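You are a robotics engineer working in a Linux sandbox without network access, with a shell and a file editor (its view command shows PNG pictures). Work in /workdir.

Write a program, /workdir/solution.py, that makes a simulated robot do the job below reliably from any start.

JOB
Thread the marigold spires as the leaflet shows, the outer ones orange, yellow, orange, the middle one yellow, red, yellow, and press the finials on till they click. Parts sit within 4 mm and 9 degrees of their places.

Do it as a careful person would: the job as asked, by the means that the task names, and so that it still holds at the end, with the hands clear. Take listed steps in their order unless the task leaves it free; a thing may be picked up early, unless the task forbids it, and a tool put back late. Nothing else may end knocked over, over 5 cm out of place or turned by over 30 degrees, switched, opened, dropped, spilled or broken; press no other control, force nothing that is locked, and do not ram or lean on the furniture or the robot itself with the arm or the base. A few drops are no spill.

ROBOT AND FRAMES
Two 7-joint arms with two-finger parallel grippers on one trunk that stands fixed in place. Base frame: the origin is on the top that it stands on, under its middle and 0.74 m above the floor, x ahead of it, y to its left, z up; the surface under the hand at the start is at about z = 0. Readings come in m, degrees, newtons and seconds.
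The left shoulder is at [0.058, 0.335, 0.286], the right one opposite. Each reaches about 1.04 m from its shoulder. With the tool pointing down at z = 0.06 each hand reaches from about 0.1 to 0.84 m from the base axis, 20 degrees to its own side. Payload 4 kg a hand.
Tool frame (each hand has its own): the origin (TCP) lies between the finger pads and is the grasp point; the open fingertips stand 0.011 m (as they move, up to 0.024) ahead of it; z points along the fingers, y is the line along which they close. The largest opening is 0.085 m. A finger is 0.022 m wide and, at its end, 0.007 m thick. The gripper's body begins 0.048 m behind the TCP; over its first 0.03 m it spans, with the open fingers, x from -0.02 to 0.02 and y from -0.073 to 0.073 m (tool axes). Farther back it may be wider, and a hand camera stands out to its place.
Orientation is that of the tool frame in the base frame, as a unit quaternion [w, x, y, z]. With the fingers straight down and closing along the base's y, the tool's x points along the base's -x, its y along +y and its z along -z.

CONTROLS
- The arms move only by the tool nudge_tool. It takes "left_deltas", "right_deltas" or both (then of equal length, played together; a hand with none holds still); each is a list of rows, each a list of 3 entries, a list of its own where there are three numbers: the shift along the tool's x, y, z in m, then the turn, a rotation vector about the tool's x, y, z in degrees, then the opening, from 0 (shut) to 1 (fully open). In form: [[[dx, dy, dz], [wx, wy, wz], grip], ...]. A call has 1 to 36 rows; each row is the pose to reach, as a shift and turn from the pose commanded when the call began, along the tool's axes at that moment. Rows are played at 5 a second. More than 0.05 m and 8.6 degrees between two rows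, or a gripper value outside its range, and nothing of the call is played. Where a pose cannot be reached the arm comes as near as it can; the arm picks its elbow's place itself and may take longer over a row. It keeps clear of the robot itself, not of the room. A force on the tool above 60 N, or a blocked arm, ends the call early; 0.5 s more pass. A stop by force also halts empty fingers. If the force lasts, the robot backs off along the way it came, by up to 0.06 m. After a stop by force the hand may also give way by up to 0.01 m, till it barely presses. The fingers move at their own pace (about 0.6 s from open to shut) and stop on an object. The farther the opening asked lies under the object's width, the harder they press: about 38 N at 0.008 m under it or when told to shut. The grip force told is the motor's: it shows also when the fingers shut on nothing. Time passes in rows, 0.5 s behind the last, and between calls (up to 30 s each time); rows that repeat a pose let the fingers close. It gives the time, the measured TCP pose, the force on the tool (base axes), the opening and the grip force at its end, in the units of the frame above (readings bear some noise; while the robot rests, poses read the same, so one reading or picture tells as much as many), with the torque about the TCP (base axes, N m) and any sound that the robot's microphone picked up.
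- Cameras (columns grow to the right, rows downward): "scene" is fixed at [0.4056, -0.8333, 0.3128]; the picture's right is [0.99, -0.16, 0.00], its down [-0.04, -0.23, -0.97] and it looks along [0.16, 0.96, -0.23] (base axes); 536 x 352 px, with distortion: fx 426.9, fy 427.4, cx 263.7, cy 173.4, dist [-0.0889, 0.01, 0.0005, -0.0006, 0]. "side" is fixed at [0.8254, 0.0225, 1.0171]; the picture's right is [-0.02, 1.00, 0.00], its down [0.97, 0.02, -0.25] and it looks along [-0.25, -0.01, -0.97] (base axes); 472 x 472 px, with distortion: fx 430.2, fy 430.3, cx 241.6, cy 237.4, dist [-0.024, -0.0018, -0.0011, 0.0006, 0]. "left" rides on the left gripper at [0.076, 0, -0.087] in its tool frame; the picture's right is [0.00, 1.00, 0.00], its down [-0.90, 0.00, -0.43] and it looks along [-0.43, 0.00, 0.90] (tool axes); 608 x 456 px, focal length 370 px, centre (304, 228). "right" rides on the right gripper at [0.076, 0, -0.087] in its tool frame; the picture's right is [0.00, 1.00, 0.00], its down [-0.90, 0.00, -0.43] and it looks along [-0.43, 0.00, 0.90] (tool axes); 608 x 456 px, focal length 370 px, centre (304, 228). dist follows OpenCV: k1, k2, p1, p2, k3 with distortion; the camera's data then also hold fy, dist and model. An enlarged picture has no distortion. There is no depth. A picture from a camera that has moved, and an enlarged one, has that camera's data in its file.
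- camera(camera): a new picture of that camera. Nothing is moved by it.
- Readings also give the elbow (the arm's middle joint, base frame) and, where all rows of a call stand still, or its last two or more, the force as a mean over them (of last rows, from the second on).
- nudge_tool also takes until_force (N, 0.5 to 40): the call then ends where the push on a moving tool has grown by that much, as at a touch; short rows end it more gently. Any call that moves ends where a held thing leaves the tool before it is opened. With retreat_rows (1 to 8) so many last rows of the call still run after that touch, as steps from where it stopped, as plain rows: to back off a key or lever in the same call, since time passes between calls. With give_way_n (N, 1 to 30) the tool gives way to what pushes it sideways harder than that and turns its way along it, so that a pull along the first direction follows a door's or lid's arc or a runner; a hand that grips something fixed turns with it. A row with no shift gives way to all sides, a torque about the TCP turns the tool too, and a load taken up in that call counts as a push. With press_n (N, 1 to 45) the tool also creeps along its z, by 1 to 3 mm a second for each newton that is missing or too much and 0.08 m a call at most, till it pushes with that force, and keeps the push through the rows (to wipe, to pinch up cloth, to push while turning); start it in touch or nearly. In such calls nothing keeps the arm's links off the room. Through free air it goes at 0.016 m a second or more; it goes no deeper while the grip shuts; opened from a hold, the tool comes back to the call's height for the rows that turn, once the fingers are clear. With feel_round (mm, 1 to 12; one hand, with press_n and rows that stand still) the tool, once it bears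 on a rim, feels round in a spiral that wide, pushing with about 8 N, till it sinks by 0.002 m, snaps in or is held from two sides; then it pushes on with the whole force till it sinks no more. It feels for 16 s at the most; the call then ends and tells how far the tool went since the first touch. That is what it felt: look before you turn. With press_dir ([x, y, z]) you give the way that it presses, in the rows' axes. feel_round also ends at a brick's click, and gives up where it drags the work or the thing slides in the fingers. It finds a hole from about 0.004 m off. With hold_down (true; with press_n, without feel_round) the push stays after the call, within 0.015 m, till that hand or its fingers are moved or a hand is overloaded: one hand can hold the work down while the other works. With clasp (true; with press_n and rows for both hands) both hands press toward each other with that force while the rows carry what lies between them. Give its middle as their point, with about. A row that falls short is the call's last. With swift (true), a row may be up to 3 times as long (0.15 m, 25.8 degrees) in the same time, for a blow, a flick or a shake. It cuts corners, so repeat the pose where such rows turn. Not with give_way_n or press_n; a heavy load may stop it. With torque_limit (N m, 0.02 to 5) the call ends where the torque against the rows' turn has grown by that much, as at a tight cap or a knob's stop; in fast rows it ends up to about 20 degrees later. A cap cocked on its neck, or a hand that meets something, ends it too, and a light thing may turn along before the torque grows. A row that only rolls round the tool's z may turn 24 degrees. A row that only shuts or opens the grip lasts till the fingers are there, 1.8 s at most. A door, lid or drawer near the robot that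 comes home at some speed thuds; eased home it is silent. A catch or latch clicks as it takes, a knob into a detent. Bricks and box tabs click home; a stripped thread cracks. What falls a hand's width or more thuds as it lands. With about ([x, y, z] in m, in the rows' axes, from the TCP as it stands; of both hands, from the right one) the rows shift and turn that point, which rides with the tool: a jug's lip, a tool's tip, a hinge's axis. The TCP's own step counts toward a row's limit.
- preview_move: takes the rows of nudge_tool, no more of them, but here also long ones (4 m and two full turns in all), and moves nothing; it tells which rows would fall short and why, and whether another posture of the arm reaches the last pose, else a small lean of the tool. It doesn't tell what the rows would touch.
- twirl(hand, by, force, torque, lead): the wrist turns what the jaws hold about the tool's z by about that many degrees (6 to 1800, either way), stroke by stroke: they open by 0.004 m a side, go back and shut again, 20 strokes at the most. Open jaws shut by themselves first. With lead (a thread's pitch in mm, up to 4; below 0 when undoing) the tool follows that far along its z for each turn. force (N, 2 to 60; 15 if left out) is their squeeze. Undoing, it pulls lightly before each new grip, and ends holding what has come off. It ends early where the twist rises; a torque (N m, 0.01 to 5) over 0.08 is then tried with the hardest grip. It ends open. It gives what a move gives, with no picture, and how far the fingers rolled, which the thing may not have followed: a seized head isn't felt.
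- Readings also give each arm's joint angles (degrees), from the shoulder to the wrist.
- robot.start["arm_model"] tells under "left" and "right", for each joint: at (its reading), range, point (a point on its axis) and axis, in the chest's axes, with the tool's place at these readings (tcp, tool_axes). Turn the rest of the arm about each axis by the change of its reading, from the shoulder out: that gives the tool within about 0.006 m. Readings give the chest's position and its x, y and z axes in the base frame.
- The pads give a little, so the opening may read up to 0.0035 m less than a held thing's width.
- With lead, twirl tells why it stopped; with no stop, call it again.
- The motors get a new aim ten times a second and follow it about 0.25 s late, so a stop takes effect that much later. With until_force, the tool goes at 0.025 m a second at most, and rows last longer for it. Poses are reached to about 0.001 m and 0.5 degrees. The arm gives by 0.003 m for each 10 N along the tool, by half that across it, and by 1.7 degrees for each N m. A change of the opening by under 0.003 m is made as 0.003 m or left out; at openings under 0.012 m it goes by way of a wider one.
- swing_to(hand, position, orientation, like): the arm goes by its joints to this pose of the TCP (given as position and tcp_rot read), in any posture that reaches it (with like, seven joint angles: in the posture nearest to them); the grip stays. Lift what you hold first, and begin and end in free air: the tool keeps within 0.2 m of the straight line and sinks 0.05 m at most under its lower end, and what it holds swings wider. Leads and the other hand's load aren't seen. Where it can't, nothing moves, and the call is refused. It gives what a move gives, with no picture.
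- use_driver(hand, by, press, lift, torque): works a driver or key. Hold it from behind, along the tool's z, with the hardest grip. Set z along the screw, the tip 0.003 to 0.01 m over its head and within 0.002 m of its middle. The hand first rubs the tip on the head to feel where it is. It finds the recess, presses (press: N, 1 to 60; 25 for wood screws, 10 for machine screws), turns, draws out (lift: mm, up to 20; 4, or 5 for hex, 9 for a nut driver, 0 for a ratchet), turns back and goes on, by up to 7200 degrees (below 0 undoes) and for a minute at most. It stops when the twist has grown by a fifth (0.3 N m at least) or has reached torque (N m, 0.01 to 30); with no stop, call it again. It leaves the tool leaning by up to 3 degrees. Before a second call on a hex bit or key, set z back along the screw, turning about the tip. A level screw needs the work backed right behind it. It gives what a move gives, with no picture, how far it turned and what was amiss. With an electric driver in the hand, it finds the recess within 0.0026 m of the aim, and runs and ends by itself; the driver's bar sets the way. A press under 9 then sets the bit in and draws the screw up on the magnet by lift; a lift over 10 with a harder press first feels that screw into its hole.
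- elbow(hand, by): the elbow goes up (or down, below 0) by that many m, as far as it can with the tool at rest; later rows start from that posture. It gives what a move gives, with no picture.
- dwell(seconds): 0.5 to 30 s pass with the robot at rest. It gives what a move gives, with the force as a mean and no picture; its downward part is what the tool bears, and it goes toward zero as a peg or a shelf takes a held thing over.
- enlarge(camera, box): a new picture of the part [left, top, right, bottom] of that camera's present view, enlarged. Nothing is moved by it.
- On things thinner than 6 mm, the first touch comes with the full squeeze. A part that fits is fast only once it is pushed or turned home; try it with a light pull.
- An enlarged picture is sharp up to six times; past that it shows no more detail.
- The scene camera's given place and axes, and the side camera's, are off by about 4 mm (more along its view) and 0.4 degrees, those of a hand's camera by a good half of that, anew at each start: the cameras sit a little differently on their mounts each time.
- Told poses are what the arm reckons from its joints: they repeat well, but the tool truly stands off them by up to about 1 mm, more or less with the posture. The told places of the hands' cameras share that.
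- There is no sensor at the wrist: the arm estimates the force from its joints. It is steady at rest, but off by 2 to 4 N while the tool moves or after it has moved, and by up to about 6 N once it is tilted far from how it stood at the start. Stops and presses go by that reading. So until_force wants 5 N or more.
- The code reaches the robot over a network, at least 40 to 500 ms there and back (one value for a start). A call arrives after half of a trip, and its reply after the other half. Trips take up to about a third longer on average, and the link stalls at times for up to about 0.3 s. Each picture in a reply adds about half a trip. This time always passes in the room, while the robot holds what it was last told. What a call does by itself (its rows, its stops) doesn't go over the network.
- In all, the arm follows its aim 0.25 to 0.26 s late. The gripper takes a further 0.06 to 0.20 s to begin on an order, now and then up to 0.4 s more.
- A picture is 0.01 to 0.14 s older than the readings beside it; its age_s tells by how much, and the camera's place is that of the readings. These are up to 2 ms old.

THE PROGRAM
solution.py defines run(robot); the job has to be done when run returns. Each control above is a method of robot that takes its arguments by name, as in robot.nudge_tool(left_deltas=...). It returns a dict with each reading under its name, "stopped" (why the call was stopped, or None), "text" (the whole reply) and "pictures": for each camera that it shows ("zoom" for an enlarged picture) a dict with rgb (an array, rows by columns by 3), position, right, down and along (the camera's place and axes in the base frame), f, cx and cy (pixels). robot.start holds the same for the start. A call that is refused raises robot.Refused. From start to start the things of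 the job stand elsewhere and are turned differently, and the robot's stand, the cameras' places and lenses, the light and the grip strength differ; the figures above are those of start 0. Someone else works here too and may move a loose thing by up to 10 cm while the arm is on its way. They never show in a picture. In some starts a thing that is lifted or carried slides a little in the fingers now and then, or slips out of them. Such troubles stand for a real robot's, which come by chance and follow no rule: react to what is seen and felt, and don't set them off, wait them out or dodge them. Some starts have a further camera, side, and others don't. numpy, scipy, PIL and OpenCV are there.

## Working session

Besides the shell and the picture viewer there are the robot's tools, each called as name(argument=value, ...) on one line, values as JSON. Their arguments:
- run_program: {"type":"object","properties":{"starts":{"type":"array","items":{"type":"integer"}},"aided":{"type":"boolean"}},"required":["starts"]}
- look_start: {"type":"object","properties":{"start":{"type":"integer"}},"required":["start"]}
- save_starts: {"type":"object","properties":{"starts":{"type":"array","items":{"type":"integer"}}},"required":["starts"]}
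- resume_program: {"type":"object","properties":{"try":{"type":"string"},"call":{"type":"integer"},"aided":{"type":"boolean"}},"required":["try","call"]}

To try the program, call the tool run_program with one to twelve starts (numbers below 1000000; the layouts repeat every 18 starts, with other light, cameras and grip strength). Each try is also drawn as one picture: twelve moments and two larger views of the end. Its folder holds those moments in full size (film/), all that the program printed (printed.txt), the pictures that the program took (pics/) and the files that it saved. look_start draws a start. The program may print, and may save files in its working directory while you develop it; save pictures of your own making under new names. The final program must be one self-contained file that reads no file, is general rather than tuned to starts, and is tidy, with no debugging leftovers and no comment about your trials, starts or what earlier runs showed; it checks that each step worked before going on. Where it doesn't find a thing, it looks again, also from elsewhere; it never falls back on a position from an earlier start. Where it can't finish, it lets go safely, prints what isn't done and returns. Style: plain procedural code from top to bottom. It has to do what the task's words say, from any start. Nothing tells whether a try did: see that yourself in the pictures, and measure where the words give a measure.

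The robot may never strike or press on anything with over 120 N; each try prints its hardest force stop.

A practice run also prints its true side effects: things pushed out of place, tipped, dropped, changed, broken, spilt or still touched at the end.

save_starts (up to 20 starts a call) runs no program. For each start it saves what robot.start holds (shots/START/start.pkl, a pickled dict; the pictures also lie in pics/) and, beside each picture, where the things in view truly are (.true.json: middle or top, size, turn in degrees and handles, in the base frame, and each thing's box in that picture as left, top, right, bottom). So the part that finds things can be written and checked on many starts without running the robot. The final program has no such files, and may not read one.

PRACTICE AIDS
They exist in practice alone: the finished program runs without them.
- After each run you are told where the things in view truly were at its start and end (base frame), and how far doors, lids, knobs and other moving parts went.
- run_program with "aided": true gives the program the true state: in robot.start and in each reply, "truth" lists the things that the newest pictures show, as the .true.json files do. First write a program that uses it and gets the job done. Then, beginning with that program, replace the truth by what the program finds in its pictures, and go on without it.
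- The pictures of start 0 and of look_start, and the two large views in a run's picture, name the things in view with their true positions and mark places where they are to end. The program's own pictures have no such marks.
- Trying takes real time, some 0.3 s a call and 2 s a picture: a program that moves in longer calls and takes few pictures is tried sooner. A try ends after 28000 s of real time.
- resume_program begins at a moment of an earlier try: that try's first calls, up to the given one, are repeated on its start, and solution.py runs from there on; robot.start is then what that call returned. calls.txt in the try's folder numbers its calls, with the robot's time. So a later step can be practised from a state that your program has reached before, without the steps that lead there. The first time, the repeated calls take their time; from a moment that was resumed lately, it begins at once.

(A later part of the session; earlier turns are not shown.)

```bash
cd /workdir; cat dev/p0_head.py dev/p1_fit.py
```

```text
"""Thread three marigold spires as the leaflet shows and press their finials on.

The hand cameras survey the bench. Each part is then measured from close by, picked up,
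measured again in the fingers, and lowered over its rod, which is sighted from two sides
just before. Lengths are in metres and angles in degrees. A tool pose is
(position, rotation matrix); a part's pose is its foot, the lower mouth of its bore, and
its axis, the direction from there to its top.
"""
import itertools
from types import SimpleNamespace

import cv2
import numpy as np
from scipy.spatial.transform import Rotation

UP = np.array([0.0, 0.0, 1.0])
HANDS = ("left", "right")

# The leaflet's steps, rod by rod.
LAYERS = (("leaf", "leaf", "leaf"),
          ("orange", "yellow", "orange"),
          ("yellow", "red", "yellow"),
          ("orange", "yellow", "orange"),
          ("finial", "finial", "finial"))

# The kit. An outline lists (radius, height) along the edges that show in a picture. The pads take a part
# at the height grip_at, with the fingertips up to bite beyond it; slants are the angles between the
# fingers and the part's axis with which it can go onto a rod.
MAT = np.array([0.24, 0.24, 0.008])
PLINTH = np.array([0.25, 0.085, 0.028])
LEAFLET = np.array([0.42, 0.297])
LEAFLET_LEAN = 30.0
ROD_PITCH = 0.08
ROD_TIP = 0.150
MARIGOLD = dict(height=0.032, radius=0.0225, paint="green", outline=np.array([[5.75, 32], [2.97, 32]]) / 1000,
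                grip_at=0.016, bite=0.011, least_bite=0.004, open=0.75, shut=0.43, slants=(0, 12, -12, 24, -24))
SHAPES = dict(
    orange=MARIGOLD, yellow=MARIGOLD, red=MARIGOLD,
    leaf=dict(height=0.016, radius=0.0275, paint="green", outline=np.array([[11, 16], [2.94, 16]]) / 1000,
              grip_at=0.006, bite=0.004, least_bite=0.0, open=0.86, shut=0.56, slants=(0, 12, -12, 24, -24)),
    finial=dict(height=0.042, radius=0.011, paint="brass",
                outline=np.array([[9.4, 0], [9.4, 12.05], [5.9, 15], [10.87, 22], [10.45, 26.75], [3.9, 35],
                                  [1.45, 42]]) / 1000,
                grip_at=0.0235, bite=0.009, least_bite=0.004, open=0.42, shut=0.1, slants=(48, 60, 36, 72, 84)),
    rod=dict(paint="brass", outline=np.array([[2, -30], [2, -3], [0.8, 0]]) / 1000))

# The robot.
SIDES = dict(left=np.array([1, 1, 1]), right=np.array([1, -1, 1]))
SHOULDER = np.array([0.06, 0.335, 0.286])
UPPER_ARM, FOREARM, WRIST_TO_TCP = 0.4208, 0.3144, 0.3095
ELBOW_UP = [0, 30, 0, 90, 0, 60, 0]
FULL_OPENING = 0.085

# The left hand's places (x, y, z, lean) for the survey; the right hand mirrors them. The first is its rest.
SURVEY = ((0.40, 0.46, 0.40, 0), (0.36, 0.22, 0.39, -5), (0.49, 0.13, 0.40, 0), (0.53, 0.36, 0.40, 0),
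          (0.62, 0.13, 0.39, -25), (0.66, 0.27, 0.37, -45), (0.62, 0.42, 0.39, -25))
CELL = 0.0025


class Stuck(Exception):
    """The job cannot go on."""


def log(*words):  # dev
    with open("log.txt", "a") as file:  # dev
        print(*[np.round(w, 4).tolist() if isinstance(w, (float, np.ndarray, np.floating)) else w for w in words], file=file)  # dev


# ---------------------------------------------------------------- geometry

def unit(v):
    return v / np.maximum(np.linalg.norm(v, axis=-1, keepdims=True), 1e-12)


def dot(a, b):
    return np.sum(a * b, axis=-1)


def angle(a, b):
    return np.degrees(np.arccos(np.clip(dot(unit(a), unit(b)), -1, 1)))


def turn(axis, degrees):
    return Rotation.from_rotvec(np.multiply.outer(np.radians(degrees), unit(axis))).as_matrix()


def turn_between(first, second):
    """The angle between orientations."""
    return np.degrees(Rotation.from_matrix(np.swapaxes(first, -1, -2) @ second).magnitude())


def align(a, b):
    """The smallest rotation that takes direction a to direction b."""
    return turn(np.cross(a, b) + 1e-9 * across(a)[0], angle(a, b))


def heading(degrees, from_up=90.0):
    """The direction of that azimuth which stands from_up degrees off the vertical."""
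    return turn(UP, degrees) @ turn(np.array([0.0, 1, 0]), from_up) @ UP


def azimuth(direction):
    return np.degrees(np.arctan2(direction[1], direction[0]))


def across(axis):
    """Two unit vectors square to the axis and to each other."""
    first = unit(np.cross(axis, np.eye(3)[np.argmin(np.abs(axis))]))
    return first, np.cross(axis, first)


def pointing_down(yaw, lean=0.0):
    """Tool axes with the fingers down, the camera facing yaw, and the camera's side lowered by lean."""
    return turn(UP, yaw) @ turn(np.array([0.0, -1, 0]), lean) @ np.diag([-1.0, 1, -1])


def middle(part):
    return part["foot"] + part["axis"] * SHAPES[part["kind"]]["height"] / 2


def in_tool(part, pose):
    return dict(part, foot=(part["foot"] - pose[0]) @ pose[1], axis=part["axis"] @ pose[1])


def in_base(part, pose):
    return dict(part, foot=pose[0] + pose[1] @ part["foot"], axis=pose[1] @ part["axis"])


def shifted(pose, shift):
    return pose[0] + shift, pose[1]


def box(centre, axes, size):
    return dict(centre=centre, axes=axes, half=np.asarray(size) / 2)


# ---------------------------------------------------------------- fitting shapes to pictures

def project(pic, points):
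    rays = points - pic["position"]
    depth = np.maximum(rays @ pic["along"], 1e-4)
    return np.stack([pic["cx"] + pic["f"] * (rays @ pic["right"]) / depth,
                     pic["cy"] + pic["f"] * (rays @ pic["down"]) / depth], axis=-1)


def sight_lines(pic, pixels):
    pixels = np.asarray(pixels, float)
    return unit(pic["along"] + (pixels[..., :1] - pic["cx"]) / pic["f"] * pic["right"]
                + (pixels[..., 1:] - pic["cy"]) / pic["f"] * pic["down"])


def on_level(pic, pixels, z):
    """Where the pixels' lines of sight meet the height z."""
    rays = sight_lines(pic, pixels)
    return pic["position"] + rays * (z - pic["position"][2]) / np.minimum(rays[..., 2:], -1e-3)


def pixel_size(pic, point):
    return (point - pic["position"]) @ pic["along"] / pic["f"]


def sample(image, pixels):
    """The image at a 2-d grid of pixels; zero outside it."""
    return cv2.remap(image, pixels.astype(np.float32), None, cv2.INTER_LINEAR)


def paints(pic):
    """Masks of the kit's colours."""
    hue, sat, value = cv2.split(cv2.cvtColor(cv2.GaussianBlur(pic["image"], (0, 0), 0.7) / 255,
                                             cv2.COLOR_RGB2HSV))
    hue = (hue + 60) % 360 - 60
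    vivid = (sat > 0.8) & (value > 0.15)
    return dict(green=(hue > 58) & (hue < 170) & (sat > 0.15) & (value > 0.09),
                red=vivid & (hue > -20) & (hue < 10),
                orange=vivid & (hue >= 10) & (hue < 33),
                yellow=vivid & (hue >= 33) & (hue < 58),
                brass=(hue > 24) & (hue < 55) & (sat > 0.69) & (value > 0.06))


def contrast(pic, paint):
    """Two channels: how much each pixel has of the paint (gleams and shade aside), and its brightness."""
    red, green, blue = cv2.split(cv2.GaussianBlur(pic["image"], (0, 0), 0.9))
    if paint == "brass":
        tint = 300 * (red - blue) / (red + 4)
    else:
        tint = 300 * np.clip((green - red) / (green + red + 8), -0.15, 0.1)
    return np.dstack([tint, 9 * np.sqrt(red + green + 10)])


def edges_of(outline, foot, axis, eye):
    """The visible edges of a turned shape, rims and flanks: points, tangents and outward directions."""
    first, second = across(axis)
    edges = []
    runs = unit(np.diff(outline, axis=0))
    runs = np.concatenate([[[1, 0]], runs, [[-1, 0]]])
    for (radius, height), before, after in zip(outline, runs, runs[1:]):
        if height > -0.02 and angle(before, after) > 25:
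            around = np.linspace(0, 2 * np.pi, int(12 + 4000 * radius), endpoint=False)[:, None]
            spokes = np.cos(around) * first + np.sin(around) * second
            outward = (before + after)[1] * spokes - (before + after)[0] * axis
            edges.append((foot + height * axis + radius * spokes, np.cross(axis, spokes), unit(outward)))
    eye_height = (eye - foot) @ axis
    toward = eye - foot - eye_height * axis
    for (r0, h0), (r1, h1) in zip(outline, outline[1:]):
        cosine = (r0 + (r1 - r0) / (h1 - h0) * (eye_height - h0)) / np.linalg.norm(toward)
        if abs(cosine) < 0.98:
            share = np.linspace(0.1, 0.9, int(4 + 900 * np.hypot(r1 - r0, h1 - h0)))[:, None]
            for side in (-1, 1):
                spoke = cosine * unit(toward) + side * np.sqrt(1 - cosine ** 2) * np.cross(axis, unit(toward))
                flank = (h1 - h0) * axis + (r1 - r0) * spoke
                edges.append((foot + h0 * axis + r0 * spoke + share * flank,
                              np.tile(unit(flank), (len(share), 1)), np.tile(spoke, (len(share), 1))))
    points, tangents, outward = (np.concatenate(column) for column in zip(*edges))
    reach = np.geomspace(0.0004, 0.04, 14)
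    way = points[:, None] - foot + np.concatenate([reach, -reach])[:, None] * unit(eye - points)[:, None]
    heights = way @ axis
    radii = np.linalg.norm(way - heights[..., None] * axis, axis=-1)
    clear = radii > np.interp(heights, outline[:, 1], outline[:, 0], 0, 0) - 0.00005
    seen = clear[:, :len(reach)].all(axis=1)
    return points[seen], tangents[seen], (outward * clear.all(axis=1)[:, None])[seen]


def rings_of(outline, foot, axis):
    """The edges of a hub's face, outer rim and bore; the rim has its outward directions."""
    first, second = across(axis)
    around = np.linspace(0, 2 * np.pi, 36, endpoint=False)[:, None]
    spokes = np.cos(around) * first + np.sin(around) * second
    points = np.concatenate([foot + height * axis + radius * spokes for radius, height in outline])
    return points, np.tile(np.cross(axis, spokes), (2, 1)), np.concatenate([0 * spokes, 0 * spokes])


def face_of(outline, foot, axis, eye):
    """Points that must show the shape's own colour."""
    if np.ptp(outline[:, 1]) == 0:
        return rings_of(outline, foot, axis)[0].reshape(2, -1, 3).mean(axis=0)
    heights = np.linspace(outline[0, 1], outline[-1, 1], 14)[1:-1, None]
    side = unit(np.cross(axis, eye - foot)) * np.interp(heights, outline[:, 1], outline[:, 0])
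    return np.concatenate([foot + heights * axis + share * side for share in (-0.65, 0, 0.65)])


def edge_pixels(pic, outline, foot, axis):
    """Edge points, their pixels and their normals; on the silhouette, which is flagged, these point out."""
    if np.ptp(outline[:, 1]) == 0:
        points, tangents, outward = rings_of(outline, foot, axis)
    else:
        points, tangents, outward = edges_of(outline, foot, axis, pic["position"])
    pixels = project(pic, points)
    normals = unit(project(pic, points + 1e-4 * tangents) - pixels)[:, ::-1] * [1, -1]
    facing = ((project(pic, points + 1e-4 * outward) - pixels) * normals).sum(axis=1)
    return points, pixels, normals * np.where(facing < 0, -1, 1)[:, None], outward.any(axis=1)


def edge_strength(slopes, outer):
    """From the two channels' slopes along the normals: a silhouette must lose its paint outward."""
    tint, bright = slopes[..., 0], slopes[..., 1]
    return np.where(outer, np.maximum(0.2 * np.abs(bright) - tint, 0), np.hypot(tint, bright))


def rough_fits(pic, shape, guesses, reach):
    """Slides each guessed pose over the picture; gives the poses that match, best first."""
    size = pixel_size(pic, guesses[0][0] + guesses[0][1] * shape["outline"][:, 1].mean())
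    stride = max(1.3, 0.0005 / size)
    smooth = cv2.GaussianBlur(contrast(pic, shape["paint"]), (0, 0), 0.9 * stride)
    dx, dy = (cv2.Sobel(smooth, cv2.CV_32F, *order) * stride / 8 for order in ((1, 0), (0, 1)))
    paint = cv2.GaussianBlur(paints(pic)[shape["paint"]].astype(np.float32), (0, 0), stride)
    steps = np.arange(-reach / size, reach / size + 1, 1.5 * stride)
    shifts = np.stack(np.meshgrid(steps, steps), axis=-1).reshape(-1, 1, 2)
    found = []
    for foot, axis in guesses:
        _, pixels, normals, outer = edge_pixels(pic, shape["outline"], foot, axis)
        pixels, normals, outer = (column[outer | ~outer.any()][::2] for column in (pixels, normals, outer))
        strength = edge_strength(sample(dx, pixels + shifts) * normals[:, :1]
                                 + sample(dy, pixels + shifts) * normals[:, 1:], outer)
        face = project(pic, face_of(shape["outline"], foot, axis, pic["position"]))
        score = (strength / (strength + 8)).mean(axis=1) + 0.3 * sample(paint, face + shifts).mean(axis=1)
        du, dv = shifts[score.argmax(), 0] * size
        found.append((score.max(), foot + du * pic["right"] + dv * pic["down"], axis))
    return [pose[1:] for pose in sorted(found, key=lambda pose: -pose[0])]


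def edge_offsets(image, pixels, normals, outer, span):
    """For each edge point: how far off the picture's edge lies, and whether there is one."""
    step = max(0.5, span / 12)
    offsets = np.arange(-np.ceil(span / step) - 2, np.ceil(span / step) + 3) * step
    strips = sample(image, pixels[:, None] + offsets[:, None] * normals[:, None])
    slope = edge_strength((strips[:, 2:] - strips[:, :-2]) / (2 * step), outer[:, None])
    before, here, after = slope[:, :-2], slope[:, 1:-1], slope[:, 2:]
    peaks = (here >= before) & (here > after) & (here > 1.5)
    merit = peaks * here * np.exp(-(offsets[2:-2] / span) ** 2)
    best = np.arange(len(pixels)), merit.argmax(axis=1)
    bend = np.minimum(before[best] - 2 * here[best] + after[best], -1e-6)
    offset = offsets[2:-2][best[1]] + step * (before[best] - after[best]) / (2 * bend)
    inside = (pixels > span + 3).all(axis=1) & (pixels < np.array(image.shape[1::-1]) - span - 4).all(axis=1)
    return offset, peaks[best] & inside


def fine_fit(pic, shape, foot, axis, tilt_free):
    """Pulls a pose onto the picture's edges. Gives foot, axis and the share of edges that agree."""
    outline = shape["outline"]
    image = contrast(pic, shape["paint"])
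    lever = outline[:, 1].mean()
    start, start_axis = foot + lever * axis, axis
    centre = start
    size = pixel_size(pic, centre)
    prior = np.array([1 / 0.01] * 3 + [1 / np.radians(tilt_free)] * 3) * 0.7
    for share in (1.0, 0.8, 0.6, 0.4, 0.3, 0.2, 0.15, 0.15):
        span = max(share * min(0.0025, 0.25 * outline[:, 0].max() + 0.0005) / size, 2.0 + share)
        points, pixels, normals, outer = edge_pixels(pic, outline, centre - lever * axis, axis)
        offset, found = edge_offsets(image, pixels, normals, outer, span)
        if share > 0.5 and outer.any():
            found &= outer
        moves = [np.eye(3)[i] for i in range(3)] + [np.cross(np.eye(3)[i], points - centre) for i in range(3)]
        gains = np.stack([((project(pic, points + 1e-5 * move) - pixels) * normals).sum(axis=1) / 1e-5
                          for move in moves], axis=1)
        drift = np.concatenate([centre - start, np.cross(start_axis, axis)])
        change = np.zeros(6)
        for width in (1.0, 0.5, 0.3, 0.2):
            weight = found / (1 + ((offset - gains @ change) / (width * span)) ** 2) / max(1, span / 5) ** 2
            change = np.linalg.solve(gains.T @ (gains * weight[:, None]) + np.diag(prior ** 2),
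                                     gains.T @ (offset * weight) - prior ** 2 * drift)
        centre, axis = centre + change[:3], Rotation.from_rotvec(change[3:]).apply(axis)
    agree = found & (np.abs(offset - gains @ change) < max(1.0, 0.0002 / size))
    return centre - lever * axis, axis, agree.mean()


def fit_shape(pic, shape, guesses, reach, tilt_free):
    """The shape's pose in the picture, within reach of one of the guesses; None if it isn't there.

    A ring tilted the other way about the line of sight looks the same, so the first guess settles near ties.
    """
    fits = [fine_fit(pic, shape, foot, axis, tilt_free)
            for foot, axis in rough_fits(pic, shape, guesses, reach)[:5]]
    foot, axis, agree = max(fits, key=lambda fit: fit[2] - 0.003 * min(angle(fit[1], guesses[0][1]), 45))
    face = project(pic, face_of(shape["outline"], foot, axis, pic["position"]))
    painted = sample(paints(pic)[shape["paint"]].astype(np.float32), face[None]).mean()
    log("   fit", foot, axis, "agree %.2f painted %.2f" % (agree, painted))  # dev
    if agree < 0.45 or painted < 0.3:
        return None
    return dict(foot=foot, axis=axis)
```

```bash
cd /workdir; cat dev/p2_bench.py dev/p3_plan.py
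```

```text
# ---------------------------------------------------------------- reading the bench from several pictures

def colour_gains(pics):
    """Channel gains that give the bench's wood its usual colour."""
    pixels = np.concatenate([pic["rgb"][:280:4, ::4].reshape(-1, 3) for pic in pics]).astype(np.float32)
    hue, sat, value = cv2.cvtColor(pixels[None] / 255, cv2.COLOR_RGB2HSV)[0].T
    wood = pixels[(hue > 22) & (hue < 50) & (sat > 0.38) & (sat < 0.75) & (value > 0.5) & (value < 0.98)]
    if len(wood) < 500:
        return np.ones(3)
    return np.array([1, 0.78, 0.48]) / np.median(wood / wood[:, :1], axis=0)


def map_cells(z):
    """The cells of a square map of the bench at one height."""
    steps = np.arange(-0.7, 0.7, CELL)
    x, y = np.meshgrid(0.5 + steps, steps)
    return np.dstack([x, y, np.full_like(x, z)])


def top_view(pics, z, trait):
    """How dark, reddish or pale (0 to 1) the bench is at one height, as a mean over the pictures."""
    cells, total = map_cells(z), 0
    for pic in pics:
        red, green, blue = cv2.split(pic["image"] + 1)
        field = dict(dark=(0.9 - green / np.percentile(green[:280], 70)) / 0.3,
                     reddish=(0.76 - green / red) / 0.12, pale=(blue / red - 0.53) / 0.17)[trait]
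        layers = np.dstack([np.clip(field, 0, 1), np.ones_like(field)]).astype(np.float32)
        layers[280:, :210] = layers[280:, 398:] = 0
        total = total + sample(layers, project(pic, cells))
    return total[..., 0] / (total[..., 1] + 0.05)


def best_rectangle(field, size, yaws, open_back=False):
    """The rectangle of that size whose sides stand out most on the map: its contrast, middle and yaw."""
    cells, strip, found = map_cells(0), 6, []
    length, width = np.round(np.divide(size[:2], 2 * CELL)).astype(int)
    for yaw in yaws:
        spin = cv2.getRotationMatrix2D((len(field) / 2, len(field) / 2), float(yaw), 1)
        turned = cv2.warpAffine(field, spin, field.shape)
        sides = []
        for axis, half, window in ((1, length, (strip, 2 * width)), (0, width, (2 * length, strip))):
            mean = cv2.blur(turned, window)
            step = np.roll(mean, strip // 2, axis) - np.roll(mean, -strip // 2, axis)
            sides += [-np.roll(step, half, axis), np.roll(step, -half, axis)]
        sides = sides[:3] if open_back else sides
        score = np.min(sides, axis=0) + np.mean(sides, axis=0)
        _, best, _, pixel = cv2.minMaxLoc(score)
        column, row = cv2.invertAffineTransform(spin) @ [*pixel, 1] - 0.5 * turn(UP, yaw)[:2, :2].sum(axis=1)
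        found.append((best, cells[0, 0] + CELL * np.array([column, row, 0]), yaw))
    return max(found, key=lambda rectangle: rectangle[0])


def spot_plinth(pics):
    contrast, centre, yaw = best_rectangle(top_view(pics, PLINTH[2], "reddish"), PLINTH, range(0, 180, 2))
    log('plinth %.2f'%contrast,centre,yaw)  # dev
    return box(centre + UP * PLINTH[2] / 2, turn(UP, yaw), PLINTH) if contrast > 0.6 else None


def spot_mats(pics):
    field, mats = top_view(pics, MAT[2], "dark"), []
    for _ in range(2):
        contrast, centre, yaw = best_rectangle(field, MAT, range(0, 90, 2))
        log('mat %.2f'%contrast,centre,yaw)  # dev
        if contrast > 0.5:
            mats.append(box(centre + UP * MAT[2] / 2, turn(UP, yaw), MAT))
        field[np.linalg.norm(map_cells(0) - centre, axis=2) < 0.17] = 0
    return mats


def spot_leaflet(pics, plinth):
    """The leaning leaflet, found by its lower edge, as a box that takes in the struts behind it."""
    field = top_view(pics, 0.003, "pale") * (np.linalg.norm(map_cells(0) - plinth["centre"], axis=2) < 0.6)
    contrast, centre, yaw = best_rectangle(field, (LEAFLET[0], 0.04), range(0, 360, 2), True)
    log('leaflet %.2f'%contrast,centre,yaw)  # dev
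    if contrast < 0.5:
        return None
    axes = turn(UP, yaw) @ turn(np.array([-1.0, 0, 0]), LEAFLET_LEAN)
    size = np.array([LEAFLET[0], 0.2, LEAFLET[1]])
    return box(centre - 0.02 * heading(yaw + 90) + axes @ (size * [0, 0.5, 0.5]), axes, size)


def disc(radius):
    steps = np.arange(-16, 17) * CELL
    return (np.hypot(*np.meshgrid(steps, steps)) <= radius).astype(np.uint8)


def spot_parts(pics, leaflet):
    """Loose parts: patches of a part's colour and size that two pictures show at the same place."""
    cells = map_cells(0.02)
    views = []
    for pic in pics:
        normal = leaflet["axes"][:, 1]
        rays = cells - pic["position"]
        share = ((leaflet["centre"] - pic["position"]) @ normal - leaflet["half"][1]) / (rays @ normal + 1e-9)
        hits = (pic["position"] + share[..., None] * rays - leaflet["centre"]) @ leaflet["axes"]
        hidden = (np.abs(hits) < leaflet["half"] + 0.001).all(axis=2) & (share > 0) & (share < 1.05)
        views.append((paints(pic), np.where(hidden[..., None], -1, project(pic, cells))))
    spots = []
    for kind in ("orange", "yellow", "red", "leaf", "finial"):
        core, ring = disc(0.8 * SHAPES[kind]["radius"]), disc(0.04) - disc(0.031)
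        paint = SHAPES[kind]["paint"] if kind in ("leaf", "finial") else kind
        scores = []
        for masks, pixels in views:
            patches = cv2.morphologyEx(sample(masks[paint].astype(np.float32), pixels), cv2.MORPH_OPEN,
                                       np.ones((4, 4) if kind == "finial" else (1, 1)))
            scores.append(cv2.filter2D(patches, -1, core / core.sum() - ring / ring.sum()))
        score = cv2.GaussianBlur(np.sort(scores, axis=0)[-2], (0, 0), 1.5)
        peaks = (score > 0.45) & (score == cv2.dilate(score, disc(0.03)))
        for cell, value in zip(cells[peaks], score[peaks]):
            spots.append(dict(kind=kind, foot=cell * [1, 1, 0] + MAT[2] * UP, axis=UP, score=value))
    parts = []
    for spot in sorted(spots, key=lambda spot: (spot["kind"] == "finial", -spot["score"])):
        if all(np.linalg.norm(spot["foot"] - part["foot"]) > 0.026 for part in parts):
            parts.append(spot)
    return parts


# ---------------------------------------------------------------- room for the hand, reach of the arm

def fingertip(opening):
    """How far the fingertips stand ahead of the TCP."""
    return np.interp(opening, [0.25, 0.36, 0.56, 0.76, 1], [0.0237, 0.0234, 0.0211, 0.0174, 0.0108])


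def finger_corners(opening):
    return np.array([[x, side * (opening * FULL_OPENING / 2 + y), fingertip(opening)]
                     for x in (-0.011, 0, 0.011) for y in (0, 0.007) for side in (-1, 1)])


def hand_balls(opening):
    """Balls (x, y, z, radius) in tool axes that cover the fingers, the hand, its camera and the wrist."""
    gap, tip = opening * FULL_OPENING / 2, fingertip(opening)
    half = [(x, gap + 0.0035, tip - back, 0.004) for x in (-0.0075, 0.0075) for back in (0.0035, 0.014, 0.026)]
    half += [(0, gap + 0.004, tip - 0.022, 0.011), (0, gap + 0.008, tip - 0.042, 0.014),
             (0, gap + 0.019, tip - 0.06, 0.015), (0, 0.052, -0.066 - 0.02 * opening, 0.017),
             (0, 0.018, -0.068, 0.022), (0.055, 0.025, -0.147, 0.028)]
    centre = [(0.076, 0, -0.087, 0.025), (0.05, 0, -0.1, 0.02), (-0.035, 0, -0.09, 0.025), (0, 0, -0.11, 0.042)]
    centre += [(0, 0, -back, 0.048) for back in (0.15, 0.19, 0.23, 0.27, 0.31)]
    return np.concatenate([half, np.multiply(half, [1, -1, 1, 1]), centre])


def box_distance(points, block):
    beyond = np.abs((points - block["centre"]) @ block["axes"]) - block["half"]
    return np.linalg.norm(np.maximum(beyond, 0), axis=-1) + np.minimum(beyond.max(axis=-1), 0)


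def cylinder_distance(points, foot, axis, radius, height):
    along = (points - foot) @ axis
    sideways = np.linalg.norm(points - foot - along[..., None] * axis, axis=-1) - radius
    endways = np.abs(along - height / 2) - height / 2
    return np.hypot(np.maximum(sideways, 0), np.maximum(endways, 0)) + np.minimum(np.maximum(sideways, endways), 0)


def floor_at(job, points):
    """The height of what lies under the points: bench, mat or plinth."""
    height = np.zeros(points.shape[:-1])
    for slab in job.mats + [job.plinth]:
        over = (np.abs((points - slab["centre"]) @ slab["axes"]) < slab["half"] + 0.003)[..., :2].all(axis=-1)
        height = np.maximum(height, over * 2 * slab["half"][2])
    return height


def stack_top(rod):
    return PLINTH[2] + sum(SHAPES[kind]["height"] for kind in rod["parts"])


def cylinders(job, ignore):
    """The loose parts, the spires and the robot's own posts as (foot, axis, radius, height)."""
    found = [(SHOULDER * side * [1, 1, 0], UP, 0.06, 0.33) for side in SIDES.values()]
    found.append((np.zeros(3), UP, 0.05, 1.0))
    for part in job.parts:
        shape = SHAPES[part["kind"]]
        if part is not ignore:
            radius = shape["radius"] if part.get("measured") else max(shape["radius"] + 0.002, 0.022)
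            found.append((part["foot"], part["axis"], radius, shape["height"]))
    for rod in job.rods:
        if rod is not ignore:
            base = rod["tip"] * [1, 1, 0]
            found.append((base, UP, 0.0275, min(stack_top(rod), 0.14)))
            found.append((base, UP, 0.012, 0.184) if "finial" in rod["parts"] else (base, UP, 0.005, ROD_TIP))
    return found


def arm_posture(hand, places, rotations):
    """With the elbow up: how much of its range the arm uses (1 is all of it), its elbows and its wrists."""
    fingers, shoulder = rotations[:, :, 2], SHOULDER * SIDES[hand]
    wrists = places - WRIST_TO_TCP * fingers
    span, outward = np.linalg.norm(wrists - shoulder, axis=1), unit(wrists - shoulder)
    hinge = unit(np.cross(UP, outward))
    along = np.minimum((UPPER_ARM ** 2 - FOREARM ** 2 + span ** 2) / (2 * span), UPPER_ARM)[:, None]
    elbows = shoulder + along * outward + np.sqrt(UPPER_ARM ** 2 - along ** 2) * np.cross(outward, hinge)
    wrist_hinge = unit(np.cross(wrists - elbows, fingers))
    uses = [np.abs(span - 0.495) / 0.232, angle(wrists - elbows, fingers) / 113,
            angle(hinge, wrist_hinge) / 135, angle(-rotations[:, :, 1], wrist_hinge) / 163]
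    return np.max(uses, axis=0), elbows, wrists


def room_and_strain(job, hand, poses, opening, ignore=None, held=None):
    """For each pose: the least distance of hand, forearm and load from anything, and the arm's use of its range."""
    places, rotations = (np.array(column) for column in zip(*poses))
    strain, elbows, wrists = arm_posture(hand, places, rotations)
    balls = hand_balls(opening)
    if held is not None:
        balls = np.vstack([balls, [*middle(held), 0.024]])
    forearm = wrists[:, None] + np.array([0.2, 0.4, 0.6])[:, None] * (elbows - wrists)[:, None]
    points = np.concatenate([places[:, None] + np.einsum("nij,bj->nbi", rotations, balls[:, :3]), forearm], axis=1)
    radii = np.concatenate([balls[:, 3], [0.05] * 3])
    behind_fingers = np.concatenate([balls[:, 2] < -0.03, [True] * 3])
    distances = [np.where(behind_fingers, points[..., 2] - MAT[2], 1), box_distance(points, job.plinth),
                 box_distance(points, job.leaflet) - 0.012]
    distances += [cylinder_distance(points, *cylinder) for cylinder in cylinders(job, ignore)]
    return (np.min(distances, axis=0) - radii).min(axis=1), strain


def awkwardness(job, hand, poses, opening, ignore=None):
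    """A cost for each pose that grows as room or range run short, and is infinite where they are used up."""
    room, strain = room_and_strain(job, hand, poses, opening, ignore)
    cost = 4 * np.clip(1 - room / 0.025, 0, 1) ** 2 + 3 * np.clip(strain / 0.25 - 3, 0, 1) ** 2
    return np.where((room > 0.002) & (strain < 1), cost, np.inf)


# ---------------------------------------------------------------- choosing grasps and ways

def grasp_poses(job, part, rotations):
    """For each orientation the deepest grasp whose fingertips clear the floor, and its bite (-1 for none)."""
    shape = SHAPES[part["kind"]]
    closed = 2 * shape["radius"] / FULL_OPENING
    corners = np.concatenate([finger_corners(shape["open"]), finger_corners(closed)])
    bites = np.arange(shape["bite"], shape["least_bite"] - 0.0031, -0.0005)
    toward_low_corner = 0.008 * rotations[:, 2, :1] * rotations[:, :, 0]
    places = ((part["foot"] + shape["grip_at"] * part["axis"] + toward_low_corner)[:, None]
              + (bites - fingertip(closed))[:, None] * rotations[:, None, :, 2])
    tips = places[:, :, None] + np.einsum("nij,cj->nci", rotations, corners)[:, None]
    clear = (tips[..., 2] > floor_at(job, tips) + 0.0015).all(axis=2)
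    deepest = clear.argmax(axis=1)
    poses = list(zip(places[np.arange(len(places)), deepest], rotations))
    return poses, np.where(clear.any(axis=1), bites[deepest], -1)


def backed_off(pose, distance=0.05):
    return shifted(pose, -distance * pose[1][:, 2])


def holding_at(held, rotation, foot, axis=UP):
    """The tool pose next to that orientation which puts the held part at this foot and axis."""
    rotation = align(rotation @ held["axis"], axis) @ rotation
    return foot - rotation @ held["foot"], rotation


def rod_poses(held, rod, rotation):
    """The poses at a rod: two from which it is sighted, one just over its tip and one to let go in."""
    over = holding_at(held, rotation, rod["tip"] + 0.007 * UP)
    rise, aside = (0.01, 0.025) if held["kind"] == "finial" else (0.028, 0.05)
    looks = [shifted(over, rise * UP + side * aside * over[1][:, 1]) for side in (1, -1)]
    sink = min(ROD_TIP + 0.005 - stack_top(rod), over[0][2] - (ROD_TIP - 0.042))
    return looks + [over, shifted(over, -sink * UP)]


def placings(job, hand, held, rod):
    """The orientations in which this hand can put the held part on the rod, as (cost, orientation), best first."""
    rotations = pointing_down(np.arange(0, 360, 12))
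    poses = [pose for rotation in rotations for pose in rod_poses(held, rod, rotation)]
    costs = awkwardness(job, hand, poses, SHAPES[held["kind"]]["open"], rod).reshape(-1, 4).max(axis=1)
    return [(costs[i], poses[4 * i][1]) for i in np.argsort(costs) if np.isfinite(costs[i])]


def grasps(job, part, rod):
    """The ways to take the part, best first. One that isn't direct only serves to lay the part down anew."""
    shape = SHAPES[part["kind"]]
    frame = align(UP, part["axis"])
    found = []
    for slant in range(-60, 181, 12):
        rotations = frame @ pointing_down(azimuth(part["axis"]) + np.arange(0, 360, 7.5), slant)
        rotations = rotations[rotations[:, 2, 2] < -0.6]
        if len(rotations) == 0:
            continue
        poses, bites = grasp_poses(job, part, rotations)
        stages = [stage for pose in poses for stage in (pose, backed_off(pose), shifted(pose, 0.04 * UP))]
        for hand in HANDS:
            costs = awkwardness(job, hand, stages, shape["open"], part).reshape(-1, 3).max(axis=1)
            costs += 400 * (shape["bite"] - bites) + 8 * np.abs(rotations[:, 2, 1]) + 2 * (hand != job.hand)
            costs += turn_between(job.aim[hand][1], rotations) / 150
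            for failed in part.get("failed", []):
                costs += 20 * (turn_between(failed, rotations) < 20)
            usable = np.flatnonzero(np.isfinite(costs) & (bites > -1))
            onward = []
            if len(usable) and slant in shape["slants"]:
                onward = placings(job, hand, in_tool(part, poses[usable[0]]), rod)
            for i in usable:
                direct = bool(onward) and bites[i] > shape["least_bite"] - 0.0001
                extra = onward[0][0] + shape["slants"].index(slant) if direct else 16 + 8 * rotations[i, 2, 2] + 8
                found.append(dict(cost=costs[i] + extra, hand=hand, pose=poses[i], direct=direct, slant=slant))
    return sorted(found, key=lambda grasp: grasp["cost"])


def sweep(start, goal, windings=0, step=0.047):
    """Poses from start to goal along a line, turning about the vertical and tilting evenly."""
    spin = (azimuth(goal[1][:, 1]) - azimuth(start[1][:, 1]) + 180) % 360 - 180 + 360 * windings
    tilt = Rotation.from_matrix(turn(UP, -spin) @ goal[1] @ start[1].T).as_rotvec()
    count = max(np.linalg.norm(goal[0] - start[0]) / step, (abs(spin) + np.degrees(np.linalg.norm(tilt))) / 8.3)
    shares = np.linspace(0, 1, int(count) + 2)[1:]
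    rotations = turn(UP, spin * shares) @ Rotation.from_rotvec(shares[:, None] * tilt).as_matrix() @ start[1]
    return list(zip(start[0] + shares[:, None] * (goal[0] - start[0]), rotations))


def routes(job, hand, goal, ignore):
    """Yields free ways to the goal, lowest first: up, across and down, if need be by way of a roomy place."""
    start, load = job.aim[hand], (job.grip[hand], ignore, job.held if hand == job.hand else None)
    room, strain = room_and_strain(job, hand, [start, goal], *load)
    least_room, most_strain = min(room.min() - 0.002, 0.004), max(strain.max() + 0.02, 1.02)
    heights = np.unique(np.maximum([0.05, 0.1, 0.16, 0.22, 0.28, 0.34, 0.4], min(start[0][2], goal[0][2])))
    roomy = np.array([0.5, 0.25, 0.36]) * SIDES[hand], pointing_down(180)
    for detour, height in itertools.product(([], [roomy]), heights):
        first, last = (shifted(pose, max(height - pose[0][2], 0) * UP) for pose in (start, goal))
        stops = [first] + detour + [last]
        for windings in itertools.product((0, 1, -1), repeat=len(stops) - 1):
            legs = [(start, first, 0), *zip(stops, stops[1:], windings), (last, goal, 0)]
            climb, *crossing, drop = (sweep(*leg, step=0.02) for leg in legs)
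            poses = climb + sum(crossing, []) + drop
            if arm_posture(hand, *map(np.array, zip(*poses)))[0].max() > most_strain:
                continue
            room = room_and_strain(job, hand, poses, *load)[0]
            on_the_way = room[len(climb) - 1:-len(drop)]
            if room.min() > least_room and on_the_way.min() > min(on_the_way[0], on_the_way[-1], 0.022) - 0.002:
                yield [pose for leg in legs if leg[0][0][2] != leg[1][0][2] or leg[0][1] is not leg[1][1]
                       for pose in sweep(*leg) + [leg[1]]] or sweep(start, goal)
```

```bash
cd /workdir; cat dev/p4_move.py dev/p5_look.py
```

```text
# ---------------------------------------------------------------- moving and looking

def measured_pose(job, hand):
    w, x, y, z = job.reading[hand + "_tcp_rot"]
    return np.array(job.reading[hand + "_position"]), Rotation.from_quat([x, y, z, w]).as_matrix()


def rows_for(job, hand, poses):
    place, axes = job.aim[hand]
    return [[((position - place) @ axes).tolist(),
             Rotation.from_matrix(axes.T @ rotation).as_rotvec(degrees=True).tolist(), job.grip[hand]]
            for position, rotation in poses]


def move(job, ways, **guard):
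    """Takes each hand named along its poses. False if the robot stopped or fell short."""
    count = max(len(poses) for poses in ways.values())
    for first in range(0, count, 20):
        picks = range(first, min(first + 20, count))
        piece = {hand: [poses[min(i, len(poses) - 1)] for i in picks] for hand, poses in ways.items()}
        job.reading = job.robot.nudge_tool(
            **{hand + "_deltas": rows_for(job, hand, poses) for hand, poses in piece.items()}, **guard)
        job.heard += str(job.reading.get("heard", ""))
        short = bool(job.reading["stopped"]) or "short" in job.reading["text"]
        for hand, poses in piece.items():
            job.aim[hand] = measured_pose(job, hand) if short else poses[-1]
            log("move", hand, len(poses), poses[-1][0], "err", ((measured_pose(job, hand)[0] - poses[-1][0]) * 1000).round(1), round(turn_between(measured_pose(job, hand)[1], poses[-1][1]), 1), "F", job.reading[hand + "_ft_force"], job.reading[hand + "_opening"], job.reading[hand + "_finger_force"], np.round(job.reading[hand + "_joint angles"]).astype(int), [line[:150] for line in job.reading["text"].split("\n") if not line.startswith(("left_", "right_", "chest", "time"))] or "", "t=%.0f" % job.reading["time"])  # dev
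        if short:
            return False
    return True


def go(job, hand, goal, step=0.03, **guard):
    """A straight move that settles at its end."""
    return move(job, {hand: sweep(job.aim[hand], goal, step=step) + [goal]}, **guard)


def feel_to(job, hand, goal):
    """A slow straight move that ends at a touch; False if it did."""
    return move(job, {hand: sweep(job.aim[hand], goal, step=0.005)}, until_force=6.5)


def set_fingers(job, hand, opening):
    job.grip[hand] = opening
    move(job, {hand: [job.aim[hand]] * 4})


def travel(job, hand, goal, ignore=None, then=()):
    """Goes to the goal by a free way, if the arm can follow it and reach the poses after it.

    Gives None where there is no such way and nothing has moved, else whether the hand arrived.
    """
    for way in itertools.islice(routes(job, hand, goal, ignore), 3):
        poses = way[:0:-(len(way) // 30 + 1)][::-1] + list(then)
        verdict = job.robot.preview_move(**{hand + "_deltas": rows_for(job, hand, poses or way)})["text"]
        if "every row is in reach" in verdict:
            return move(job, {hand: way})
        log("preview", hand, goal[0], verdict[:300])  # dev
    log("no way", hand, goal[0])  # dev
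    return None


def travel_to_any(job, hand, options, ignore=None):
    """Travels to the first pose of the first option that can be reached. Gives that option on arrival."""
    for poses in options[:6]:
        arrived = travel(job, hand, poses[0], ignore, poses[1:])
        if arrived is not None:
            return poses if arrived else None
    return None


def survey_pose(hand, place, variant=0):
    """A pose of the survey; later variants look from a little elsewhere."""
    sign = (0, 1, -1)[variant % 3]
    position = (np.array(place[:3]) + sign * np.array([-0.02, 0.015, 0])) * SIDES[hand]
    return position, pointing_down(180 + 25 * sign, place[3])


def rest(job, hand):
    """Takes the hand up and aside."""
    goal = survey_pose(hand, SURVEY[0])
    for _ in range(3):
        if np.linalg.norm(job.aim[hand][0] - goal[0]) < 0.005 or travel(job, hand, goal):
            return
        move(job, {hand: sweep(job.aim[hand], backed_off(job.aim[hand], 0.04))})
    swing_to_rest(job, hand)


def swing_to_rest(job, hand):
    """Straight up, then by the joints to the resting pose with the elbow up and the wrist in mid-range."""
    move(job, {hand: sweep(job.aim[hand], shifted(job.aim[hand], max(0.41 - job.aim[hand][0][2], 0) * UP))})
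    position, rotation = survey_pose(hand, SURVEY[0])
    x, y, z, w = Rotation.from_matrix(rotation).as_quat().tolist()
    job.reading = job.robot.swing_to(hand=hand, position=position.tolist(), orientation=[w, x, y, z], like=ELBOW_UP)
    job.aim[hand] = measured_pose(job, hand)
    log("swing", hand, job.aim[hand][0] - position, job.reading[hand + "_joint angles"], job.reading["stopped"])  # dev


def take_turn(job, hand):
    """Makes this the working hand and gets the other one out of its way."""
    if job.hand not in (None, hand):
        rest(job, job.hand)
    job.hand = hand


def developed(job, hand, pic):
    """The picture with its colours balanced and its camera's place corrected."""
    pic = dict(pic, **{key: np.array(pic[key]) for key in ("position", "right", "down", "along")})
    pic["axes"] = np.column_stack([pic["right"], pic["down"], pic["along"]])
    pic["position"] = pic["position"] + pic["axes"] @ job.camera_error.get(hand, np.zeros(3))
    pic["image"] = (pic["rgb"] * job.gains[hand]).astype(np.float32)
    return pic


def close_up(job, hand, point, field):
    """An enlarged picture of that width of field around the point."""
    place, axes = measured_pose(job, hand)
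    lens = job.lenses[hand]
    centre = project(lens, (point - place) @ axes)
    size = np.array(lens["rgb"].shape[1::-1])
    half = size / 2 * np.clip(field / pixel_size(lens, (point - place) @ axes) / size[0], 1 / 6, 1)
    centre = np.clip(centre, half, size - half)
    frame = np.round([*(centre - half), *(centre + half)]).astype(int).tolist()
    reply = job.robot.enlarge(camera=hand, box=frame)
    job.truth = reply.get("truth")  # dev
    return developed(job, hand, reply["pictures"]["zoom"])


def lens_in_tool(job, hand):
    """The hand camera's data in tool axes."""
    place, axes = measured_pose(job, hand)
    pic = job.robot.start["pictures"][hand]
    return dict(pic, position=(pic["position"] - place) @ axes,
                **{key: pic[key] @ axes for key in ("right", "down", "along")})


# ---------------------------------------------------------------- finding things

def survey(job):
    """Looks the bench over from above and notes the plinth, the mats, the leaflet and the loose parts."""
    if job.hand is not None:
        rest(job, job.hand)
    for hand in HANDS:
        if job.held is None or hand != job.hand:
            job.grip[hand] = 1.0
    shots = {hand: [] for hand in HANDS}
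    for place in SURVEY[1:] + SURVEY[:1]:
        poses = {hand: survey_pose(hand, place, job.surveys * (place != SURVEY[0])) for hand in HANDS}
        move(job, {hand: sweep(job.aim[hand], poses[hand]) + [poses[hand]] for hand in HANDS})
        for hand in HANDS:
            shots[hand].append(job.robot.camera(camera=hand)["pictures"][hand])
    job.surveys += 1
    for hand in HANDS:
        if hand not in job.gains:
            job.gains[hand] = colour_gains(shots[hand])
    pics = [developed(job, hand, pic) for hand in HANDS for pic in shots[hand]]
    plinth = spot_plinth(pics)
    if plinth is not None:
        note_plinth(job, plinth)
    if job.plinth is not None:
        job.leaflet = spot_leaflet(pics, job.plinth) or job.leaflet
    if job.leaflet is not None:
        job.mats = job.mats if len(job.mats) == 2 else spot_mats(pics)
        job.parts = [part for part in spot_parts(pics, job.leaflet)
                     if all(np.linalg.norm((part["foot"] - rod["tip"])[:2]) > 0.032 for rod in job.rods)]
    log("survey", [(part["kind"], part["foot"][:2].round(3).tolist(), round(float(part["score"]), 2)) for part in job.parts])  # dev


def note_plinth(job, plinth):
    """Takes over the plinth's place; the rods keep their order."""
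    lengthwise = plinth["axes"][:, 0]
    if job.plinth is not None and lengthwise @ (job.rods[2]["tip"] - job.rods[0]["tip"]) < 0:
        lengthwise = -lengthwise
    job.plinth = plinth
    for step, rod in zip((-1, 0, 1), job.rods):
        rod["tip"] = plinth["centre"] * [1, 1, 0] + step * ROD_PITCH * lengthwise + ROD_TIP * UP


def sight_rod(job, hand, rod):
    """The line of sight to the rod's tip as (picture, direction), or None."""
    bare = np.clip(ROD_TIP - stack_top(rod) - 0.002, 0.008, 0.03)
    shape = dict(SHAPES["rod"], outline=np.maximum(SHAPES["rod"]["outline"], [0, -bare]))
    pic = close_up(job, hand, rod["tip"], 0.06)
    fit = fit_shape(pic, shape, [(rod["tip"], UP)], 0.015, 0.5)
    return fit and (pic, unit(fit["foot"] - pic["position"]))


def sight_planes(direction):
    """Normals of the two planes through a line of sight; a rod's flanks tell the upright one best."""
    level = unit(np.cross(direction, UP))
    return np.array([level, 0.3 * np.cross(direction, level)])


def locate_rod(job, rod, sightings):
    """Moves the rod's tip to where the lines of sight meet. False if they don't."""
    planes = [sight_planes(direction) for _, direction in sightings]
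    sides = np.concatenate([normals @ pic["position"] for normals, (pic, _) in zip(planes, sightings)])
    planes = np.concatenate(planes)
    tip = np.linalg.lstsq(planes, sides, rcond=None)[0]
    log("rod", tip, "moved", (tip - rod["tip"]) * 1000, "miss", np.abs(planes @ tip - sides).max() * 1000)  # dev
    if abs(tip[2] - ROD_TIP) > 0.005 or np.abs(planes @ tip - sides).max() > 0.001:
        return False
    rod["tip"] = tip
    return True


def calibrate(job, hand):
    """Finds how far the hand's camera sits off its told place by sighting one rod from all round."""
    rod, rows, sides = job.rods[1], [], []
    facing = azimuth(SHOULDER * SIDES[hand] - rod["tip"])
    for number, yaw in enumerate((-100, -35, 35, 100)):
        rotations = pointing_down(facing + yaw + np.array([0, 15, -15, 30, -30]), 10 * (number % 2))
        options = [[(rod["tip"] - rotation @ [0, 0.055 * (-1) ** number, 0.075], rotation)] for rotation in rotations]
        options = [poses for poses in options if np.isfinite(awkwardness(job, hand, poses, job.grip[hand])[0])]
        sighting = travel_to_any(job, hand, options) and sight_rod(job, hand, rod)
        if sighting:
            pic, direction = sighting
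            for normal in across(direction):
                rows.append([*normal[:2], *(-normal @ pic["axes"])])
                sides.append(normal @ (pic["position"] - ROD_TIP * UP))
    if len(rows) < 6:
        return False
    rows = np.vstack([rows, 0.08 * np.eye(5)[2:]])
    answer = np.linalg.lstsq(rows, sides + [0, 0, 0], rcond=None)[0]
    miss = np.abs(rows[:-3] @ answer - sides).max()
    log("calibrate", hand, len(sides), answer[:2], answer[2:] * 1000, "miss", miss * 1000)  # dev
    if miss > 0.0015:
        return False
    job.camera_error[hand] = answer[2:]
    shift = np.array([*answer[:2], ROD_TIP]) - rod["tip"]
    for rod in job.rods:
        rod["tip"] = rod["tip"] + shift
    return True


def shows_colour(pic, part):
    """Whether the picture has the part's own colour where its petals or leaves should be."""
    shape = SHAPES[part["kind"]]
    ring = np.array([[0.6, 0.8], [0.75, 0.65]]) * [shape["radius"], shape["height"]]
    pixels = project(pic, rings_of(ring, part["foot"], part["axis"])[0])
    paint = "green" if part["kind"] == "leaf" else part["kind"]
    share = sample(paints(pic)[paint].astype(np.float32), pixels[None]).mean()
    log("   colour %.2f" % share)  # dev
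    return share > 0.6


def measure(job, hand, part, known):
    """The part with its pose as a close-up shows it, or None. Unless known, it may lie any way."""
    shape, centre = SHAPES[part["kind"]], middle(part)
    axes = [part["axis"]]
    if not known and part["kind"] == "finial":
        centre = centre * [1, 1, 0] + 0.018 * UP
        axes += [heading(yaw, tilt) for yaw in range(0, 360, 20) for tilt in (87, 114, 62)]
    elif not known:
        axes += [heading(yaw, 20) for yaw in range(0, 360, 60)]
    pic = close_up(job, hand, centre + (part["kind"] != "finial") * shape["height"] / 2 * part["axis"],
                   0.075 if known else 0.11)
    guesses = [(centre - axis * shape["height"] / 2, axis) for axis in axes]
    fit = fit_shape(pic, shape, guesses, 0.01 if known else 0.022, 6 if known else 15)
    if fit is None:
        return None
    seen = dict(part, measured=True, **fit)
    log("measure", part["kind"], middle(seen), "tilt %.1f az %.0f" % (angle(seen["axis"], UP), azimuth(seen["axis"])), "truth", min([(round(1000 * float(np.linalg.norm(t["centre"] - middle(seen))), 1), ((middle(seen) - t["centre"]) * 1000).round(1).tolist(), t["tilt"]) for t in job.truth or []], default=""))  # dev
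    if np.linalg.norm(middle(seen) - centre) > 0.035 or part["kind"] != "finial" and not shows_colour(pic, seen):
        return None
    return seen


def measure_lying(job, hand, part, known):
    """Renews a loose part's pose from a close-up; a slight tilt is taken for flat. False if it isn't there."""
    seen = measure(job, hand, part, known)
    if seen is None:
        return False
    if angle(seen["axis"], UP) < 7:
        shown_at = SHAPES[part["kind"]]["outline"][:, 1].mean()
        seen.update(foot=seen["foot"] + shown_at * (seen["axis"] - UP), axis=UP)
    part.update(seen)
    return True


def measure_held(job, hand):
    """Renews the held part's pose in the fingers from a close-up."""
    pose = measured_pose(job, hand)
    seen = measure(job, hand, in_base(job.held, pose), True) or measure(job, hand, in_base(job.held, pose), False)
    if seen is not None:
        job.held = in_tool(seen, pose)
        log("held", job.held["foot"] * 1000, job.held["axis"])  # dev
    return seen is not None


def inspect(job, part):
    """Brings a camera near the part and measures it, and with it any finial beside it."""
    options = []
    for hand, lean in itertools.product(HANDS, (0, 20, -42)):
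        poses = [(middle(part) - 0.12 * rotation[:, 2], rotation)
                 for rotation in pointing_down(np.arange(0, 360, 15), lean)]
        costs = awkwardness(job, hand, poses, SHAPES[part["kind"]]["open"]) + abs(lean) / 10 + 2 * (hand != job.hand)
        options += [(cost + turn_between(job.aim[hand][1], pose[1]) / 150, hand, pose)
                    for cost, pose in zip(costs, poses) if np.isfinite(cost)]
    options.sort(key=lambda option: option[0])
    if not options or not get_ready(job, options[0][1]):
        return False
    job.grip[job.hand] = SHAPES[part["kind"]]["open"]
    if not travel_to_any(job, job.hand, [[pose] for _, hand, pose in options if hand == job.hand][::2]):
        return False
    for other in job.parts:
        if other["kind"] == "finial" and other is not part and not other.get("measured"):
            if np.linalg.norm(other["foot"] - part["foot"]) < 0.08:
                measure_lying(job, job.hand, other, False)
    return measure_lying(job, job.hand, part, False)


def get_ready(job, hand):
    take_turn(job, hand)
    return hand in job.camera_error or calibrate(job, hand)
```

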